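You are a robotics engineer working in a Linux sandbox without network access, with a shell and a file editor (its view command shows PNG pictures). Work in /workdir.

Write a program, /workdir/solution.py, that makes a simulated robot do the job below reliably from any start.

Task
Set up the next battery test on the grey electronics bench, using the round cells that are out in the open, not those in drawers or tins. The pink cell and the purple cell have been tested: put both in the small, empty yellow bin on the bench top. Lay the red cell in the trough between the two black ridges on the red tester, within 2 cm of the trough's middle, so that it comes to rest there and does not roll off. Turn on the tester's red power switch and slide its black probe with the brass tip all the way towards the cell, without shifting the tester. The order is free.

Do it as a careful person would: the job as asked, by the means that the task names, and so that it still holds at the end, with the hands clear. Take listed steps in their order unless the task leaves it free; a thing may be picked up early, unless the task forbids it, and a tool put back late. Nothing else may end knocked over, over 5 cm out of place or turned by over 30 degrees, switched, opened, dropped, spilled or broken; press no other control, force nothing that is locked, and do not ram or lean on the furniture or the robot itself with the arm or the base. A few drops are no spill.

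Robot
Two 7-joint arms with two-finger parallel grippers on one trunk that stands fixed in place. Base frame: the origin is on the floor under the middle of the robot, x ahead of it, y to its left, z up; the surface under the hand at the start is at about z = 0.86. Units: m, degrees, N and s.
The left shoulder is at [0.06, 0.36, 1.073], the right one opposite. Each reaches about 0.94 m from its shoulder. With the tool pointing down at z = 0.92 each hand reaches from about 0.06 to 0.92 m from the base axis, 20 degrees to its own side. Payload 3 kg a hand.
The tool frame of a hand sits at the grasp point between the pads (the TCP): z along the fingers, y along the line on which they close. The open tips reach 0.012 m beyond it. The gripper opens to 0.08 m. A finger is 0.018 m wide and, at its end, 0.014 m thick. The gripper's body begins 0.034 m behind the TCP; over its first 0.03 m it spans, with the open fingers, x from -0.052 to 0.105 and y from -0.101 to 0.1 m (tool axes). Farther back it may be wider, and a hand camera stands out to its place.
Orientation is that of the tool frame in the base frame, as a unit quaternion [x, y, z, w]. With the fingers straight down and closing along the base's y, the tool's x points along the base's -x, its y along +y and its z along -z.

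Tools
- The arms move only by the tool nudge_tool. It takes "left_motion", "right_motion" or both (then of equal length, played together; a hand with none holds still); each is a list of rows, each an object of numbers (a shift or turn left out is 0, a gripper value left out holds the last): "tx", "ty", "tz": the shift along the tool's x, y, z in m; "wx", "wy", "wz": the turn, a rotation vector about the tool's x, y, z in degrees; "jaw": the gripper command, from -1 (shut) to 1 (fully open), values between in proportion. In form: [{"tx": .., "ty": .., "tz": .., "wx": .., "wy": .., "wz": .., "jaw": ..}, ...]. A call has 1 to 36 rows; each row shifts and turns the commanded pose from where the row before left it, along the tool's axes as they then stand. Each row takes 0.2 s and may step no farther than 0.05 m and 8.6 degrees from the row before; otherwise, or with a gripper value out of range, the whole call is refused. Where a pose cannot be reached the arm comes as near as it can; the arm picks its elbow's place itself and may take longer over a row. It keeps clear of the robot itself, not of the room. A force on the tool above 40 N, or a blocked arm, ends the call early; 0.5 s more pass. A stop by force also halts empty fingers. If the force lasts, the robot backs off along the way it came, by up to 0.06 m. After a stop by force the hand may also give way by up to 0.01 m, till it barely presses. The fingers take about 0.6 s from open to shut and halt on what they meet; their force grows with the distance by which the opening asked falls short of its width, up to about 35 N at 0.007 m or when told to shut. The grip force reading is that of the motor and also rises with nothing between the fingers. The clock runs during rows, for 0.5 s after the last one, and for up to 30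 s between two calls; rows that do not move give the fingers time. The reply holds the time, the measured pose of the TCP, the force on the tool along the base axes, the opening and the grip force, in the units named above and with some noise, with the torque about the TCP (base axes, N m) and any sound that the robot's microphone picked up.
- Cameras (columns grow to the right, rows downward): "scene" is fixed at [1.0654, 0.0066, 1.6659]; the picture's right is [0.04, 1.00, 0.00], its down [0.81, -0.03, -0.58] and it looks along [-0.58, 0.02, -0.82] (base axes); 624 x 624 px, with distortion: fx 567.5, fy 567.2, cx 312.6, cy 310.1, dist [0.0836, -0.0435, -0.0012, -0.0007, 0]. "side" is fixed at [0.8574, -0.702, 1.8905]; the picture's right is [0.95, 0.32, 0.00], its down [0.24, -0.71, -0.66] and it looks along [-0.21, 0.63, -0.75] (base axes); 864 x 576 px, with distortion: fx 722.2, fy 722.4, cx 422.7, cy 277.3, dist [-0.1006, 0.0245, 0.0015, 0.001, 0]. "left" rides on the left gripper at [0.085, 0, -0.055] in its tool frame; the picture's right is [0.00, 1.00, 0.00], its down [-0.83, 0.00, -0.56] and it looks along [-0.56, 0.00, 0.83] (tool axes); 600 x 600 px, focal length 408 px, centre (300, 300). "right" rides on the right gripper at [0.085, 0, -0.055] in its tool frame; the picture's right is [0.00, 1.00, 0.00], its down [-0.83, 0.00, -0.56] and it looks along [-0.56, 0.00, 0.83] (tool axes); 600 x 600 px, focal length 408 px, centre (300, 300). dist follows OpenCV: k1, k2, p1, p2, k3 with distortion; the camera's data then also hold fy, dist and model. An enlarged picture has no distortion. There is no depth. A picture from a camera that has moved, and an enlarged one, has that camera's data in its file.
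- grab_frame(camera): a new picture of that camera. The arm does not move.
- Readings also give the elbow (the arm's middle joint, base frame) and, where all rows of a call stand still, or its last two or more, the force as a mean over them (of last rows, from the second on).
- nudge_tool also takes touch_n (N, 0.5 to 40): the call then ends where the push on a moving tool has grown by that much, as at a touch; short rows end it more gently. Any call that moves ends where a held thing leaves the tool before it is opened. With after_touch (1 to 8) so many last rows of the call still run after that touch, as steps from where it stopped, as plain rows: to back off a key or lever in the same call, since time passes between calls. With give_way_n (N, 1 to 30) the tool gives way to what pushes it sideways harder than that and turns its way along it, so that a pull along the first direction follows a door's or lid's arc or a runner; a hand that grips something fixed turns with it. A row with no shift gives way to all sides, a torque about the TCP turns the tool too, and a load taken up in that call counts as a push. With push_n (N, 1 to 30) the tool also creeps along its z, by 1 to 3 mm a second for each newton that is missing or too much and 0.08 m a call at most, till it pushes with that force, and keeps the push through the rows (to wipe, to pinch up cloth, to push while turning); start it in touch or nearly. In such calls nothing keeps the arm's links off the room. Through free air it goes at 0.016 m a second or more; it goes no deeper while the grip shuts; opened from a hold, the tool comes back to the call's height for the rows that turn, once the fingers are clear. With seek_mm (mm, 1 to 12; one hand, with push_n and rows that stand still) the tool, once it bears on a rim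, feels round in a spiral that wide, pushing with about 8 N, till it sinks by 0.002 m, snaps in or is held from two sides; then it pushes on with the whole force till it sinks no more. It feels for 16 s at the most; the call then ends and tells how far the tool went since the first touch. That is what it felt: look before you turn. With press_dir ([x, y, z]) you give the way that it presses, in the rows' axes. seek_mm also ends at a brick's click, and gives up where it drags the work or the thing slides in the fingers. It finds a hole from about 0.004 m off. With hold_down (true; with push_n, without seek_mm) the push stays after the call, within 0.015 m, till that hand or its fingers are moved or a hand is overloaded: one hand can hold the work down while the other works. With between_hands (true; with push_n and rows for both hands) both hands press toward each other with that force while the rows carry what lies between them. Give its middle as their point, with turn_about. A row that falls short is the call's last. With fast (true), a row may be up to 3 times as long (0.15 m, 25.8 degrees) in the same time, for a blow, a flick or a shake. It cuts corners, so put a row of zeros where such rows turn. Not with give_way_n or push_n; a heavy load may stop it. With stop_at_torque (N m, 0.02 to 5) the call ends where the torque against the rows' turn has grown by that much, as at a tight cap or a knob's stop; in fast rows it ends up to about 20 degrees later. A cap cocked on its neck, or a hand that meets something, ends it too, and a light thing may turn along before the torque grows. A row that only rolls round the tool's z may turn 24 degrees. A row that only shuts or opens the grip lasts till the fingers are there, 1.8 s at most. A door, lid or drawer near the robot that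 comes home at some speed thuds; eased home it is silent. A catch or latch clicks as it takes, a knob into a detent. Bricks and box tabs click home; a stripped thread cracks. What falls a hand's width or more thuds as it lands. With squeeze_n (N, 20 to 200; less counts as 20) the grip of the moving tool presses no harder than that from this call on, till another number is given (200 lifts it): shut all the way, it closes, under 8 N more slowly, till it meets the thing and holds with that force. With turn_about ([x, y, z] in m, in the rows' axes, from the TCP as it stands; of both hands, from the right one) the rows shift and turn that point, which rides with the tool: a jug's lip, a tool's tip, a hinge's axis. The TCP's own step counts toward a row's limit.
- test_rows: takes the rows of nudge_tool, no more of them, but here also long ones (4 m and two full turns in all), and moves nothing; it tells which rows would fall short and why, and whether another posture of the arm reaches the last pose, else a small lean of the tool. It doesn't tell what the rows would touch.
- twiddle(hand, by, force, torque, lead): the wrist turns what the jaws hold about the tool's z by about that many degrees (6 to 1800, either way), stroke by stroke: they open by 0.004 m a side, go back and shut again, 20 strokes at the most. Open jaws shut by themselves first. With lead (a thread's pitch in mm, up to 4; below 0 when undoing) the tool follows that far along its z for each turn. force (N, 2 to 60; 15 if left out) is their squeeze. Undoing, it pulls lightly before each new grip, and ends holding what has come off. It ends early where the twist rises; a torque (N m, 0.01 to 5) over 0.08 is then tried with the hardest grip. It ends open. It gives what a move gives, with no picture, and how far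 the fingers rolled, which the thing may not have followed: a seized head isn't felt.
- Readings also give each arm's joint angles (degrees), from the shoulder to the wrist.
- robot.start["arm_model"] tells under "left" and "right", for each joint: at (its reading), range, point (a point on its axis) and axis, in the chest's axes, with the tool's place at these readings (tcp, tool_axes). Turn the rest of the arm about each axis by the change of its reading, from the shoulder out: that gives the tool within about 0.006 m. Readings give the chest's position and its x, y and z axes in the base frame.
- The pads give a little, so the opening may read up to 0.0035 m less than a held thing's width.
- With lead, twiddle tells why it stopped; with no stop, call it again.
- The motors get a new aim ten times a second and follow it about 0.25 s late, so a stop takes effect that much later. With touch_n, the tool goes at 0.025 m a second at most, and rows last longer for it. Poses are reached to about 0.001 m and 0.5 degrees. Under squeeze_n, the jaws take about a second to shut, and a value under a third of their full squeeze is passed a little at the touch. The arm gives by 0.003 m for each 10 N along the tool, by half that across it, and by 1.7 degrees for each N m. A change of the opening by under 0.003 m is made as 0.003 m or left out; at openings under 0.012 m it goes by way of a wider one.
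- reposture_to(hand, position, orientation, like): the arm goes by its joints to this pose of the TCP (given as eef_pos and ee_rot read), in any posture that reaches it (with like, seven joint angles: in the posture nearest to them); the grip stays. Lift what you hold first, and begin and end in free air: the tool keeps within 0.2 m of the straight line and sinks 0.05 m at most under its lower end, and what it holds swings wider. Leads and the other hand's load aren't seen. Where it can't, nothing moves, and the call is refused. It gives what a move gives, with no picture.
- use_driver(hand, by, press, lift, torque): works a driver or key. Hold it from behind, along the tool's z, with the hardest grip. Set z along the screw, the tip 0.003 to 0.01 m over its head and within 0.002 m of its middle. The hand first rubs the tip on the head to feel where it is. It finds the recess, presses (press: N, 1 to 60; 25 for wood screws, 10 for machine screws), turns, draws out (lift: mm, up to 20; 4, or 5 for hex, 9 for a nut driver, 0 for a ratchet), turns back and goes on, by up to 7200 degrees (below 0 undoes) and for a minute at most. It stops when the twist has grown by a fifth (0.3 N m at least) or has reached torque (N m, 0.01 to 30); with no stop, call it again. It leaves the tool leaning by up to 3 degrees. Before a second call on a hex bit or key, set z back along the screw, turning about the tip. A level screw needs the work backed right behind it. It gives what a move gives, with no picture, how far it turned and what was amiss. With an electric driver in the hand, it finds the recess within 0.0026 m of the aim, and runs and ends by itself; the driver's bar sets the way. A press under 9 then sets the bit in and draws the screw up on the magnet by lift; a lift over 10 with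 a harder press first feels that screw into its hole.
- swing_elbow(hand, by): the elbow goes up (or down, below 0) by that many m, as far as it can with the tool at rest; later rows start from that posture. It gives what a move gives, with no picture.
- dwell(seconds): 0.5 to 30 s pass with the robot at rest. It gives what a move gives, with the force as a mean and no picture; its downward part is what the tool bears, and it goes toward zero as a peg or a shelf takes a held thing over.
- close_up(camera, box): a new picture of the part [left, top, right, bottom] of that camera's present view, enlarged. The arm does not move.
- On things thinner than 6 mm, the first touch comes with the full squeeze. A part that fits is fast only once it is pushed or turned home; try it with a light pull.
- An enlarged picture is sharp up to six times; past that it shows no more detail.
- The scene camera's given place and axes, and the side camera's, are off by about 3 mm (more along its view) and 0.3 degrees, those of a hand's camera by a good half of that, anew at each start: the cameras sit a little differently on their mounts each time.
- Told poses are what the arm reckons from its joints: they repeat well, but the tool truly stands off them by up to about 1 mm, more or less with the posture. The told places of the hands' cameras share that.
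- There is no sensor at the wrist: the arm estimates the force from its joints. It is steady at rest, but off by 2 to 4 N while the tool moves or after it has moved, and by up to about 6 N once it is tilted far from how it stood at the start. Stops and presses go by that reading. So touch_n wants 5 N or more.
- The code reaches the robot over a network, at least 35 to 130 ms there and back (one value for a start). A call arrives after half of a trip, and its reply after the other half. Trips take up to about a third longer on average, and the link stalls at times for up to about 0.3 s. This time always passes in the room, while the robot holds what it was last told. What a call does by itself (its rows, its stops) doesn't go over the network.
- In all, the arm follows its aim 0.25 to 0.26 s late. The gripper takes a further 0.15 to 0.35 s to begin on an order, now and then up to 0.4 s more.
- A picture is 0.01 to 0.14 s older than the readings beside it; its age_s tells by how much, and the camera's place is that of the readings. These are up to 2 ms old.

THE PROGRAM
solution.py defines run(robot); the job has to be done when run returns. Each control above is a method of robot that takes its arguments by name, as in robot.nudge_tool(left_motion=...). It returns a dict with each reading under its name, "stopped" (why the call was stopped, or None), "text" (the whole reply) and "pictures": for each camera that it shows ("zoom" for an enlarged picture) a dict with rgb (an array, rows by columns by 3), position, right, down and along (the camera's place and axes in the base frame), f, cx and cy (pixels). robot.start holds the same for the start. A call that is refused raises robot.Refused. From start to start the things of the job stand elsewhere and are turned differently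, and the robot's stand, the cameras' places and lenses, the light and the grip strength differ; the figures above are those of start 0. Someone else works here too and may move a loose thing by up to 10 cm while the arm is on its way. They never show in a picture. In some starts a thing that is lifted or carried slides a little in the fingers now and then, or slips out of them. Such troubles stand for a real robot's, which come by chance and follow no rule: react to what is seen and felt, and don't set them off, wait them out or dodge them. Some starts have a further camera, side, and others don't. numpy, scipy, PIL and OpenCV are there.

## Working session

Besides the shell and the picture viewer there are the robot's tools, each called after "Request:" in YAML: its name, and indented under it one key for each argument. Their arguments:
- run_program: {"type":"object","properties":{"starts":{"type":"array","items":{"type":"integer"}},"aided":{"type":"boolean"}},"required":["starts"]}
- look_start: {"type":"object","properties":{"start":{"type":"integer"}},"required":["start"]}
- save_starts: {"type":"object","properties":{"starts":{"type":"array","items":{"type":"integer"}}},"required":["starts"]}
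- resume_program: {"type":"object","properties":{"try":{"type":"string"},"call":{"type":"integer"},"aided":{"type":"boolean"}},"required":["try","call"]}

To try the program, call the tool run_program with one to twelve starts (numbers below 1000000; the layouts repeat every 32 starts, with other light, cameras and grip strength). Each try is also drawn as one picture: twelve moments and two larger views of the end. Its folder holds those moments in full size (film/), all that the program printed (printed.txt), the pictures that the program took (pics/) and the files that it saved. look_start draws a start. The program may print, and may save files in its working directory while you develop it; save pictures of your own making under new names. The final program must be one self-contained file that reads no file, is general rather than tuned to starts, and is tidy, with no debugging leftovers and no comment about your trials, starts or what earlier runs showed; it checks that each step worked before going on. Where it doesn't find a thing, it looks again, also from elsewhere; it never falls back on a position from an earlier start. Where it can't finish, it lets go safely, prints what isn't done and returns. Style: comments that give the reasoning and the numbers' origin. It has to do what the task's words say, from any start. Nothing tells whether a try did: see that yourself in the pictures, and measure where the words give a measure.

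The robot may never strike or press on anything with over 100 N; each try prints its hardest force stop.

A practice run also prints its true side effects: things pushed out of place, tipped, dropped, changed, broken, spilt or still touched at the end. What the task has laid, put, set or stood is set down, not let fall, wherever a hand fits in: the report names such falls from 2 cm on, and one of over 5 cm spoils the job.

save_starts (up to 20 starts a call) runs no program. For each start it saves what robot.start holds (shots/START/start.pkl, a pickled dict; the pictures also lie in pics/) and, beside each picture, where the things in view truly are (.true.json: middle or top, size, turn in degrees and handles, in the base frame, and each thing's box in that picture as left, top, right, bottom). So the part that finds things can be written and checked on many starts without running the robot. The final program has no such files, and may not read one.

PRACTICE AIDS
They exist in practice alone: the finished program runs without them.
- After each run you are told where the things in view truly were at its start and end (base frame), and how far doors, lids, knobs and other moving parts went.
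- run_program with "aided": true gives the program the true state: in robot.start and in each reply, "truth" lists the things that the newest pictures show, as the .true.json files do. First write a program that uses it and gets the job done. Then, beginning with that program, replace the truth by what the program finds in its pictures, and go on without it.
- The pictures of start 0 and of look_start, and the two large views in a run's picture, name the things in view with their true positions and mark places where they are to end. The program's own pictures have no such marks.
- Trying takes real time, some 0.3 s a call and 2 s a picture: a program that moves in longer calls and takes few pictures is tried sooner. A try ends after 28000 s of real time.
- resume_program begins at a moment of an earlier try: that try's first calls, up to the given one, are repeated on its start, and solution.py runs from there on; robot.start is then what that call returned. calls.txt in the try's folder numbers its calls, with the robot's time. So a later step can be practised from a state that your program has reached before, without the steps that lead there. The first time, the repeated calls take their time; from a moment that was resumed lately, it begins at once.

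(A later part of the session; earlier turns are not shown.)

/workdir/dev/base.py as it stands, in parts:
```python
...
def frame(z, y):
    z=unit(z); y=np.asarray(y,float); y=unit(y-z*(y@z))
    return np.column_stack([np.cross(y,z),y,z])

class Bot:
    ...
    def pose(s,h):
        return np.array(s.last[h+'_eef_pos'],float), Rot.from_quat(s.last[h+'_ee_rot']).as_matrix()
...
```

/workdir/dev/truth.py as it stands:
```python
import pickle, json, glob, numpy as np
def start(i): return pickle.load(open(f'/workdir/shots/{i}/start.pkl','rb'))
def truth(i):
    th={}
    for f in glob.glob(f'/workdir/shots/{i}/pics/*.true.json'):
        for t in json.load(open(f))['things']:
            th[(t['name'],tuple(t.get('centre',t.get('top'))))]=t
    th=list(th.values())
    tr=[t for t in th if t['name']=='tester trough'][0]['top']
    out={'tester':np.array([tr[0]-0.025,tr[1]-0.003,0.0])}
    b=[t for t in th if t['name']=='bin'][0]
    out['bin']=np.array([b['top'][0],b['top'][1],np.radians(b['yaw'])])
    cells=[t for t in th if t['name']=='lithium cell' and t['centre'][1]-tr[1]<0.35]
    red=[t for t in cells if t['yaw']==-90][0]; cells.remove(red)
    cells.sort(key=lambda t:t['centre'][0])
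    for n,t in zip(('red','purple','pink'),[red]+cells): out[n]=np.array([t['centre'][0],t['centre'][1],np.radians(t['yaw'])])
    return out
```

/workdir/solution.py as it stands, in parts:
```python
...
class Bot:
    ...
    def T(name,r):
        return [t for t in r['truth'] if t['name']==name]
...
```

```bash
cd /workdir; mkdir -p src; cat > src/1_head.py <<'E'
"""Set up the next battery test: the pink and the purple cell go into the yellow
bin, the red cell into the tester's trough, then the tester is switched on and
its probe slid home.

Things are found by fitting the outlines of their known shapes to colour masks
of the hand cameras' pictures. Every pose of a hand is chosen by a search that
checks the arm's reach and the hand's shape against a height map of the bench.
The tester slides under some 4 N, less than its switch takes, so the left hand
holds it down while the right one works its controls.

Units are m, N and, unless a name or comment says degrees, radians.
"""
import itertools
import math
from collections import namedtuple

import cv2
import numpy as np
from scipy.ndimage import map_coordinates
from scipy.optimize import minimize
from scipy.spatial.transform import Rotation

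UP = np.array([0.0, 0.0, 1.0])
BENCH_Z = 0.86      # from the task; checked against the tester's apparent size

# ------------------------------------------------------------ the things' sizes
# Measured on the things themselves. A box is (centre x, centre y, half x,
# half y, bottom, top) in the thing's frame, with heights over the bench.
CELL_R, CELL_HALF = 0.009, 0.0325           # an 18650 cell
BIN = (0, 0, 0.0525, 0.080, 0, 0.060)
BIN_WALL, BIN_FLOOR = 0.003, 0.004
# The tester's x runs from its display to its trough, y from the probe to the
# metal end plate.
DECK = 0.030                                # height of the tester's flat top
BODY = (0, 0, 0.060, 0.085, 0.003, DECK)
DISPLAY = (-0.025, 0.030, 0.013, 0.034, DECK, DECK + 0.002)
SWITCH_PLATE = (-0.032, -0.055, 0.020, 0.011, DECK, DECK + 0.002)
LEVER_SWEEP = (-0.032, -0.055, 0.013, 0.006, DECK, DECK + 0.025)
TROUGH = (0.025, 0.003)                     # its middle
RIDGES = [(TROUGH[0] + side * 0.0135, 0.005, 0.0015, 0.033, DECK, DECK + 0.005)
          for side in (-1, 1)]
END_PLATE = (TROUGH[0], 0.047, 0.0125, 0.0035, DECK, DECK + 0.022)
PROBE = (TROUGH[0], -0.0615, 0.011, 0.0075, DECK + 0.002, DECK + 0.034)
BRASS_TIP = (TROUGH[0], -0.0485, 0.0035, 0.0055, DECK, DECK + 0.013)
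PROBE_TRAVEL = 0.020
LEVER_SWING = math.radians(25)              # to either side of upright
LEVER_LENGTH, LEVER_HALF = 0.023, 0.003     # from its pivot; half its thickness
CELLS = ("pink", "purple", "red")

E
cat > src/2_geom.py <<'E'

# --------------------------------------------------------------------- geometry
def unit(v):
    return np.asarray(v, float) / np.linalg.norm(v)


def turn_z(yaw):
    c, s = math.cos(yaw), math.sin(yaw)
    return np.array([[c, -s, 0], [s, c, 0], [0, 0, 1.0]])


def to_base(pose, points):
    """Points of a thing's frame in the base frame; pose is (x, y, z, yaw)."""
    return np.asarray(points, float) @ turn_z(pose[3]).T + pose[:3]


def to_thing(pose, points):
    return (np.asarray(points, float) - pose[:3]) @ turn_z(pose[3])


def corners(box, rounding=0.0):
    """The corners of a box, each as three points if its edges are rounded."""
    x, y, half_x, half_y, bottom, top = box
    signs = np.array(list(itertools.product((-1, 1), repeat=3)))
    half = np.array([half_x, half_y, (top - bottom) / 2])
    # A rounded edge passes 0.29 radii inside both of its faces.
    insets = [(0, 0, 0)] if not rounding else rounding * np.array(
        [(0, 1, 1), (1, 0, 1), (1, 1, 0), (.29, .29, 1), (.29, 1, .29), (1, .29, .29)])
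    return np.vstack([signs * (half - inset) for inset in insets]) + (x, y, (top + bottom) / 2)


def slid(box, by):
    return (box[0], box[1] + by) + box[2:]


def over(box, point, margin=0.0):
    """Whether a point of the thing's frame lies over the box's footprint."""
    return (abs(point[0] - box[0]) < box[2] + margin
            and abs(point[1] - box[1]) < box[3] + margin)

E
cat > src/3_vision.py <<'E'

# ----------------------------------------------------------------------- vision
# Hue ranges (degrees) and least saturation, once the greys are made neutral.
# The saturations are about half the paint's own, so that a mask ends in the
# middle of a blurred edge. The red cell (hue 2) differs from the tester's case
# (hue 9); the bin (44) differs from the floor (36), and where shade turns the
# bin browner it is more saturated than the floor (0.67).
COLOURS = {
    "pink": [(-45, -9, 0.27)],
    "purple": [(-110, -65, 0.30)],
    "red": [(-7, 5.5, 0.42)],
    "tester": [(-7, 20, 0.42)],
    "bin": [(39.5, 60, 0.45), (28, 60, 0.80)],
}


class View:
    """One picture with its camera, and what can be measured in it."""

    def __init__(self, picture, shift=0.0):
        self.origin = np.array(picture["position"], float) + shift
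        self.axes = np.array([picture[k] for k in ("right", "down", "along")], float)
        self.focal = np.array([picture["f"], picture.get("fy", picture["f"])], float)
        self.centre = np.array([picture["cx"], picture["cy"]], float)
        self.dist = picture.get("dist")
        rgb = cv2.GaussianBlur(np.asarray(picture["rgb"], np.float32), (0, 0), 0.7)
        # The bench and the fingers are grey: they give the colour cast and the exposure.
        top, low = rgb.max(2), rgb.min(2)
        grey = rgb[(top - low < 0.25 * top) & (top > 60) & (top < 235)]
        white = np.median(grey, 0) if len(grey) > 500 else np.full(3, 128.0)
        hue, self.saturation, self.value = cv2.split(
            cv2.cvtColor((rgb / white).astype(np.float32), cv2.COLOR_RGB2HSV))
        self.hue = np.where(hue > 200, hue - 360, hue)
        self.clear = np.ones(hue.shape, np.float32)     # 0 where the hand hides the scene
        self._masks = {}

    def project(self, points):
        """Array coordinates (column, row) of points of the base frame."""
        q = (np.asarray(points, float) - self.origin) @ self.axes.T
        x, y = (q[..., i] / np.maximum(q[..., 2], 0.005) for i in (0, 1))
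        if self.dist is not None:
            k1, k2, p1, p2, k3 = self.dist
            r = np.minimum(x * x + y * y, 1.0)      # the lens model holds only inside the picture
            gain = 1 + r * (k1 + r * (k2 + r * k3))
            x, y = (x * gain + 2 * p1 * x * y + p2 * (r + 2 * x * x),
                    y * gain + 2 * p2 * x * y + p1 * (r + 2 * y * y))
        return np.stack([x, y], -1) * self.focal + self.centre - 0.5

    def hull(self, points):
        return cv2.convexHull(self.project(points).astype(np.float32))[:, 0]

    def hide(self, points):
        """Mark the picture as blind where a convex part of the robot is."""
        outline = np.clip(self.hull(points), -5000, 5000).astype(np.int32)
        cv2.fillConvexPoly(self.clear, outline, 0)
        cv2.polylines(self.clear, [outline], True, 0, 15)

    def at_height(self, point, z):
        """Where the line of sight through a point meets the level z."""
        ray = point - self.origin
        return self.origin + ray * (z - self.origin[2]) / ray[2]

    def mask(self, colour, blur=0.0):
        if (colour, blur) not in self._masks:
            if blur:
                mask = cv2.GaussianBlur(self.mask(colour), (0, 0), blur)
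            elif colour == "dark":
                mask = 1 - np.clip(self.value, 0, 1)
            else:
                # Black plastic mirrors the colours round it, but stays dark.
                lit = self.value > (0.5 if colour == "tester" else 0.3)
                mask = lit & np.any([(self.hue > low) & (self.hue < high) & (self.saturation > least)
                                     for low, high, least in COLOURS[colour]], 0)
            self._masks[colour, blur] = mask.astype(np.float32)
        return self._masks[colour, blur]

    def sample(self, image, pixels, outside=0.0):
        return map_coordinates(image, [pixels[..., 1], pixels[..., 0]], order=1, cval=outside)

    def contrast(self, outlines, colour, blur):
        """How well outlines follow the edges of a colour's mask.

        Each outline is (polygon, sign, number of samples); the sign is 1 where
        the colour lies inside it and -1 where it lies outside. Returns the mean
        step of the mask across them, and the share of them that is in view."""
        points, normals = [], []
        for polygon, sign, count in outlines:
            edges = np.roll(polygon, -1, 0) - polygon
            lengths = np.maximum(np.hypot(*edges.T), 1e-6)
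            ends = np.cumsum(lengths)
            along = (np.arange(count) + 0.5) * ends[-1] / count
            i = np.searchsorted(ends, along)
            tangents = edges[i] / lengths[i, None]
            area = np.sum(polygon[:, 0] * edges[:, 1] - polygon[:, 1] * edges[:, 0])
            points.append(polygon[i] + tangents * (along - ends[i] + lengths[i])[:, None])
            normals.append(tangents[:, ::-1] * (-1, 1) * np.sign(area) * sign)
        points, reach = np.vstack(points), np.vstack(normals) * 1.5 * blur
        pairs = np.array([points + reach, points - reach])
        seen = self.sample(self.clear, pairs).min(0)
        inside, outside = self.sample(self.mask(colour, blur), pairs)
        return np.mean(seen * (inside - outside)), np.mean(seen)

    def top_view(self, colour, z, origin, shape, step):
        """A colour's mask laid on the level z: 1 for it, -1 for another, 0 for unseen."""
        rows, columns = np.indices(shape)
        pixels = self.project(np.stack([origin[0] + rows * step, origin[1] + columns * step,
                                        np.full(shape, z)], -1))
        return (self.sample(self.clear, pixels)
                * (2 * self.sample(self.mask(colour), pixels) - 1)).astype(np.float32)

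    def blobs(self, colour, z, half_x, half_y, count):
        """The likeliest poses of a flat patch of this colour and size on the level z."""
        step, origin = max(0.0025, half_y / 12), (0.30, -0.75)      # the bench within reach
        chart = self.top_view(colour, z, origin, (int(0.9 / step), int(1.5 / step)), step)
        rim = max(0.008, 0.4 * half_y)
        reach = int(math.hypot(half_x + rim, half_y + rim) / step)
        offsets = np.dstack([*(np.indices((2 * reach + 1,) * 2) - reach) * step,
                             np.zeros((2 * reach + 1,) * 2)])
        yaws, scores = np.radians(np.arange(0, 180, 10)), []
        for yaw in yaws:
            x, y, _ = np.moveaxis(np.abs(offsets @ turn_z(yaw)), -1, 0)
            inner = (x < half_x) & (y < half_y)
            ring = (x < half_x + rim) & (y < half_y + rim) & ~inner
            kernel = (inner / inner.sum() - ring / ring.sum()).astype(np.float32) / 2
            scores.append(cv2.filter2D(chart, -1, kernel, borderType=cv2.BORDER_CONSTANT))
        best, which = np.max(scores, 0), np.argmax(scores, 0)
        found = []
        while len(found) < count and best.max() > 0.3:
            i, j = np.unravel_index(best.argmax(), best.shape)
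            found.append(np.array([origin[0] + i * step, origin[1] + j * step, z, yaws[which[i, j]]]))
            cv2.circle(best, (int(j), int(i)), int(1.5 * half_x / step), 0, -1)
        return found


# A fit's quality is 1 for an outline that lies on a sharp edge wherever it is in view.
Fit = namedtuple("Fit", "values quality seen")


def fit(view, colour, outlines_of, start, scales, blurs=(6, 2.5, 1.2)):
    """Fit the parameters of a shape to a mask, coarse to fine.

    scales gives for each parameter a change that moves the outline by a few
    pixels; a parameter whose scale is 0 stays as it is."""
    values, steps = np.array(start, float), np.diag(scales)[np.nonzero(scales)]
    for blur in blurs:
        simplex = np.vstack([np.zeros(len(steps)), np.eye(len(steps))]) * blur / 4
        result = minimize(lambda u: -view.contrast(outlines_of(values + u @ steps), colour, blur)[0],
                          simplex[0], method="Nelder-Mead",
                          options=dict(initial_simplex=simplex, xatol=0.02 * blur, fatol=1, maxfev=200))
        values = values + result.x @ steps
    step, seen = view.contrast(outlines_of(values), colour, 1.5)
    return Fit(values, step / 0.85 / max(seen, 0.05), seen)     # blurred, a sharp edge gives 0.85


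def cell_outlines(view, centre, axis):
    """The outline of the coloured sleeve that faces the camera; the ends are bare metal."""
    to_camera = view.origin - centre
    front = to_camera - axis * (to_camera @ axis)
    span = math.acos(CELL_R / max(np.linalg.norm(front), 1.05 * CELL_R))
    angles = np.linspace(-span, span, 9)[:, None]
    arc = centre + CELL_R * (np.cos(angles) * unit(front) + np.sin(angles) * np.cross(axis, unit(front)))
    sleeve = np.vstack([arc + axis * CELL_HALF, arc[::-1] - axis * CELL_HALF])
    return [(view.project(sleeve), 1, 80)]


BIN_POINTS = np.vstack([corners((0, 0, BIN[2] - dx, BIN[3] - dy) + BIN[4:])
                        for dx, dy in ((0, 0.005), (0.0015, 0.0015), (0.005, 0))])
TESTER_PARTS = [(corners(BODY, 0.005), 1, 120), (corners(DISPLAY), -1, 60),
                (corners(SWITCH_PLATE), -1, 40)] + [(corners(ridge), -1, 24) for ridge in RIDGES]


def outlines(view, name, pose):
    if name == "bin":
        return [(view.hull(to_base(pose, BIN_POINTS)), 1, 160)]
    if name == "tester":
        return [(view.hull(to_base(pose, points)), sign, count) for points, sign, count in TESTER_PARTS]
    return cell_outlines(view, pose[:3], turn_z(pose[3])[:, 0])


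def fit_thing(view, name, pose, free_height=False):
    """Refine the pose (x, y, z, yaw) of a thing that stands level."""
    pixel = np.linalg.norm(pose[:3] - view.origin) / view.focal[0]
    size = CELL_HALF if name in CELLS else BODY[3]
    scales = 5 * pixel * np.array([1, 1, 2 * free_height, 1 / size])
    # Far off, a cell is too few pixels wide for the coarsest blur.
    blurs = (6, 2.5, 1.2) if name not in CELLS or pixel < 0.0006 else (3, 1.2)
    return fit(view, name, lambda p: outlines(view, name, p), pose, scales, blurs)

E
cat > dev/t_perc.py <<'E'
import sys,time; sys.path.insert(0,'/workdir/dev')
exec(''.join(open(f'/workdir/src/{n}.py').read() for n in('1_head','2_geom','3_vision')))
from truth import *
np.set_printoptions(precision=1,suppress=True,linewidth=200)
for i in range(0,20,2):
    s=start(i); T=truth(i)
    for cn,c in s['pictures'].items():
        t0=time.time(); v=View(c); line=f'{i:2d} {cn:5s}'
        for n in ('tester','bin')+CELLS:
            if n=='tester': g=v.blobs(n,0.885,0.085,0.06,1); g=[np.array([p[0],p[1],0.86,p[3]+k*np.pi/2]) for p in g for k in(-1,1)]
            elif n=='bin': g=v.blobs(n,0.89,0.088,0.06,1); g=[np.array([p[0],p[1],0.86,p[3]+k*np.pi/2]) for p in g for k in(0,1)]
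            else: g=v.blobs(n,0.869,CELL_HALF,CELL_R,3)
            fs=[fit_thing(v,n,p) for p in g]
            if not fs: line+=f' |{n} none'+' '*22; continue
            f=max(fs,key=lambda f:f.quality*f.seen)
            e=(f.values[:2]-T[n][:2])*1000; da=(np.degrees(f.values[3]-T[n][2])+90)%180-90
            line+=f' |{n} {e[0]:5.1f} {e[1]:5.1f} {da:5.1f} q{f.quality:.2f} s{f.seen:.2f}'
        print(line,'%.1fs'%(time.time()-t0))
E
python3 dev/t_perc.py
```

```text
 0 scene |tester  -0.5  -5.8   0.3 q0.83 s1.00 |bin  -0.3  -7.3  -0.0 q0.91 s1.00 |pink   1.0  -6.8   0.7 q0.90 s1.00 |purple  -1.0  -8.7   0.7 q0.90 s1.00 |red  -0.6  -6.4   0.8 q0.92 s1.00 0.8s
 0 right |tester   5.0  -0.5  -0.2 q0.64 s1.00 |bin   3.4   0.1  -0.6 q0.95 s0.71 |pink   4.5  -0.5   1.4 q0.90 s0.51 |purple none                       |red 322.0 -411.8  78.1 q0.33 s1.00 0.7s
 0 left  |tester   1.2   0.3  -0.4 q0.74 s0.66 |bin none                       |pink   2.5   3.1   0.1 q0.85 s1.00 |purple   3.5   1.4  -0.1 q0.92 s1.00 |red   3.6   3.1   0.2 q0.91 s0.69 0.7s
 0 side  |tester   0.7   5.9   0.1 q0.69 s1.00 |bin  -0.4   5.8   0.3 q0.89 s1.00 |pink   1.6   3.8   0.2 q0.88 s1.00 |purple   0.5   3.3   0.1 q0.84 s1.00 |red  -0.1  21.4   1.3 q0.61 s1.00 0.8s
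 2 scene |tester   0.3   5.7   0.1 q0.81 s1.00 |bin   0.3   5.0   0.0 q0.66 s1.00 |pink   1.0   6.6   0.4 q0.91 s1.00 |purple   1.1   4.4   0.4 q0.87 s1.00 |red  -0.2   4.7   0.6 q0.92 s1.00 0.7s
 2 right |tester   2.8   1.2   0.3 q0.64 s1.00 |bin   1.3   1.1  -0.3 q0.91 s0.86 |pink none                       |purple none                       |red 321.0 -406.9  78.6 q0.33 s1.00 0.7s
 2 left  |tester   0.7   2.9   0.2 q0.77 s0.91 |bin -26.9  28.0 -89.6 q0.71 s0.32 |pink  -1.4   3.3  -0.3 q0.90 s1.00 |purple   0.3   2.3   0.5 q0.94 s1.00 |red   0.5   4.6   0.1 q0.89 s1.00 0.7s
 2 side  |tester   3.2  -0.5   0.1 q0.72 s1.00 |bin   4.2  -1.1  -0.7 q0.72 s1.00 |pink   4.4   0.6  -0.1 q0.90 s1.00 |purple   4.8  -1.1   1.1 q0.90 s1.00 |red   3.8   1.4  -0.3 q0.90 s1.00 0.8s
 4 scene |tester  -2.2   6.1  -0.4 q0.62 s1.00 |bin  -0.4   7.5  -0.1 q0.70 s1.00 |pink  -0.0   5.8  -0.2 q0.90 s1.00 |purple   1.6   7.3  -1.5 q0.80 s1.00 |red  -0.7   8.7  -0.7 q0.89 s1.00 0.7s
 4 right |tester   4.8   1.7  -0.2 q0.76 s1.00 |bin   3.1   1.8  -0.2 q0.91 s1.00 |pink   5.1   1.4   0.7 q0.86 s1.00 |purple none                       |red   3.1   3.1  -0.3 q0.89 s0.74 0.7s
 4 left  |tester  -2.2   3.4  -0.5 q0.73 s0.69 |bin none                       |pink  -2.1   6.1   0.5 q0.87 s1.00 |purple   0.0   4.1   0.1 q0.90 s1.00 |red  -1.7   5.2  -1.1 q0.84 s0.82 0.7s
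 4 side  |tester   1.1  -0.0   0.1 q0.62 s1.00 |bin   2.8  -0.2  -0.4 q0.75 s1.00 |pink   0.9   3.8   0.2 q0.77 s1.00 |purple   1.7   0.5   0.2 q0.92 s1.00 |red   2.1   3.7  -0.1 q0.84 s1.00 0.7s
 6 scene |tester   1.9   2.3  -0.1 q0.82 s1.00 |bin   0.1   1.9  -0.2 q0.77 s1.00 |pink   2.2   2.3   0.1 q0.92 s1.00 |purple   2.4   2.3   0.3 q0.92 s1.00 |red   2.4   3.9  -0.3 q0.92 s1.00 0.7s
 6 right |tester   1.3   0.4  -0.2 q0.74 s1.00 |bin   2.2   1.2  -0.8 q0.91 s0.71 |pink none                       |purple none                       |red 291.3 -652.2   4.3 q0.44 s1.00 0.6s
 6 left  |tester   1.1   0.2  -0.3 q0.75 s0.69 |bin none                       |pink  -0.5   1.6  -0.1 q0.90 s1.00 |purple   1.1   1.9   0.0 q0.91 s1.00 |red   1.7   2.6  -0.3 q0.91 s0.81 0.7s
 6 side  |tester  -2.3  -3.2   0.1 q0.71 s1.00 |bin  -5.9  -3.1  -0.5 q0.67 s1.00 |pink  -0.8  -6.1   0.1 q0.89 s1.00 |purple   0.3  -7.4   0.8 q0.83 s1.00 |red  -1.3   4.5   1.3 q0.65 s1.00 0.8s
 8 scene |tester  -4.3  -0.6  -0.1 q0.75 s1.00 |bin  -6.0   0.0   0.0 q0.91 s1.00 |pink  -2.5  -1.7  -0.5 q0.89 s1.00 |purple  -3.0  -1.2  -0.4 q0.92 s1.00 |red  -4.2  20.5   0.9 q0.53 s1.00 0.7s
 8 right |tester   4.9  -0.6  -0.1 q0.79 s1.00 |bin   4.5  -0.6  -0.2 q0.97 s1.00 |pink   4.8  -0.3  -0.7 q0.93 s0.99 |purple none                       |red   4.5   6.1  -0.3 q0.81 s0.89 0.7s
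 8 left  |tester   0.3   2.3  -0.1 q0.62 s1.00 |bin none                       |pink  -2.0   2.6   0.5 q0.85 s1.00 |purple   0.8   1.7  -0.2 q0.92 s1.00 |red   1.2   4.7   0.3 q0.91 s1.00 0.7s
 8 side  |tester  -0.1   1.9   0.0 q0.64 s1.00 |bin  -0.5   2.2  -0.3 q0.89 s1.00 |pink   1.0   2.9   0.8 q0.92 s1.00 |purple   2.1   2.3   0.3 q0.90 s1.00 |red   0.7   4.7  -0.5 q0.88 s1.00 0.8s
10 scene |tester   5.9   5.1  -0.0 q0.71 s1.00 |bin   1.2   4.3   0.4 q0.79 s1.00 |pink   2.9   5.9  -0.0 q0.91 s1.00 |purple   2.6   5.6   0.7 q0.89 s1.00 |red   3.3   5.3   0.3 q0.90 s1.00 0.7s
10 right |tester -27.5 -26.1 -89.6 q0.21 s1.00 |bin  -0.3  -0.6   0.4 q0.94 s1.00 |pink  -3.8  -2.6   0.3 q0.89 s1.00 |purple none                       |red  -0.8  -3.3  -0.2 q0.89 s0.86 0.7s
10 left  |tester  -1.1   1.7   0.6 q0.45 s0.99 |bin none                       |pink  -5.0   0.6  -0.1 q0.91 s1.00 |purple  -2.5   0.4   0.3 q0.92 s1.00 |red  -2.7   3.3   0.2 q0.92 s1.00 0.7s
10 side  |tester  -0.9   0.2  -0.1 q0.62 s1.00 |bin  -1.7   1.8   0.2 q0.82 s1.00 |pink  -0.3   2.5  -0.2 q0.91 s1.00 |purple   0.5   4.3  -0.1 q0.87 s1.00 |red  -0.0   5.2  -0.6 q0.86 s1.00 0.8s
12 scene |tester  -3.0   1.5  -0.0 q0.66 s1.00 |bin  -4.2   1.0  -0.3 q0.77 s1.00 |pink  -4.8   3.8   1.2 q0.85 s1.00 |purple  -3.1   3.2   0.8 q0.91 s1.00 |red  -4.8   4.8  -0.6 q0.88 s1.00 0.7s
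12 right |tester   7.8   4.6  -0.1 q0.67 s0.92 |bin   5.1   3.8  -0.3 q0.96 s0.81 |pink none                       |purple none                       |red 302.8 -644.1   5.7 q0.45 s1.00 0.7s
12 left  |tester   2.2   1.0  -0.1 q0.50 s0.94 |bin none                       |pink   1.7   2.5  -1.3 q0.87 s1.00 |purple   2.5   1.3   0.1 q0.90 s1.00 |red   2.0   3.8   0.8 q0.89 s1.00 0.7s
12 side  |tester  -3.1  -0.1  -0.1 q0.71 s1.00 |bin  -2.7   0.5  -0.3 q0.76 s1.00 |pink  -2.9  -1.3   0.1 q0.88 s1.00 |purple  -1.3  -0.1  -0.3 q0.91 s1.00 |red  -2.5  -0.9  -0.1 q0.91 s1.00 0.7s
14 scene |tester  -5.1  -2.3   0.3 q0.64 s1.00 |bin  -4.0  -3.0  -0.1 q0.86 s1.00 |pink  -5.2  -8.0   0.1 q0.88 s1.00 |purple  -4.1  -7.0  -1.6 q0.92 s1.00 |red  -3.5  -8.1   0.5 q0.85 s1.00 0.7s
14 right |tester   7.4   1.4   0.2 q0.60 s1.00 |bin   3.2  -0.3   0.3 q0.98 s0.99 |pink none                       |purple none                       |red 329.7 -409.6  78.7 q0.34 s1.00 0.7s
14 left  |tester  -0.3   2.0   0.2 q0.55 s1.00 |bin none                       |pink  -1.3   0.4   0.5 q0.92 s1.00 |purple  -1.2   1.1  -0.5 q0.90 s1.00 |red   0.5   3.9  -0.0 q0.90 s1.00 0.7s
14 side  |tester   1.0  -0.0  -0.2 q0.74 s1.00 |bin  -1.7  -0.1   0.8 q0.77 s1.00 |pink   2.7   0.5  -0.3 q0.91 s1.00 |purple   2.8   0.8  -0.2 q0.88 s1.00 |red   1.9   1.9  -0.8 q0.92 s1.00 0.8s
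16 scene |tester  -4.4  -0.4   0.2 q0.79 s1.00 |bin -10.6  -1.9  -0.4 q0.91 s1.00 |pink  -6.1  -0.6  -0.7 q0.93 s1.00 |purple  -6.1   1.3  -0.7 q0.90 s1.00 |red  -7.3  -0.5   0.0 q0.91 s1.00 0.7s
16 right |tester   0.4  -4.3   0.5 q0.72 s0.76 |bin   0.2  -4.4  -0.2 q0.91 s0.39 |pink none                       |purple none                       |red 296.8 -649.0  50.2 q0.30 s1.00 0.7s
16 left  |tester   0.5  -0.3  -0.1 q0.61 s0.99 |bin none                       |pink  -0.2  -0.3   0.2 q0.90 s1.00 |purple   1.0   0.5  -0.2 q0.92 s1.00 |red  -0.3   2.9   0.1 q0.90 s1.00 0.7s
16 side  |tester   2.8  -1.2   0.2 q0.63 s1.00 |bin   2.4  -1.0   0.1 q0.74 s1.00 |pink   4.1   1.0   0.0 q0.87 s1.00 |purple   4.8  -0.4   0.3 q0.87 s1.00 |red   3.3   1.6  -0.6 q0.88 s1.00 0.8s
18 scene |tester  -1.7   0.2  -0.1 q0.73 s1.00 |bin  -4.1   0.5   0.6 q0.93 s1.00 |pink  -0.7  -2.0   0.1 q0.87 s1.00 |purple  -0.5  -1.9  -0.6 q0.84 s1.00 |red  -2.0  -1.8   0.1 q0.88 s1.00 0.7s
18 right |tester   3.1   4.1   0.0 q0.73 s0.82 |bin   0.4   2.9   0.3 q0.97 s0.54 |pink none                       |purple none                       |red 291.5 -654.6   5.2 q0.46 s1.00 0.7s
18 left  |tester   2.3  -0.1   0.6 q0.68 s1.00 |bin  21.9 -17.2  -1.7 q0.64 s0.58 |pink   1.3   2.1  -0.5 q0.88 s1.00 |purple   0.9   0.7  -0.0 q0.93 s1.00 |red   1.5   2.1  -0.4 q0.93 s1.00 0.7s
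18 side  |tester  -1.8  -1.5  -0.0 q0.72 s1.00 |bin  -4.3  -3.1  -0.3 q0.78 s1.00 |pink  -0.9  -1.3   0.1 q0.93 s1.00 |purple  -0.2  -2.5  -0.1 q0.91 s1.00 |red  -1.1   0.5  -0.2 q0.91 s1.00 0.8s
```

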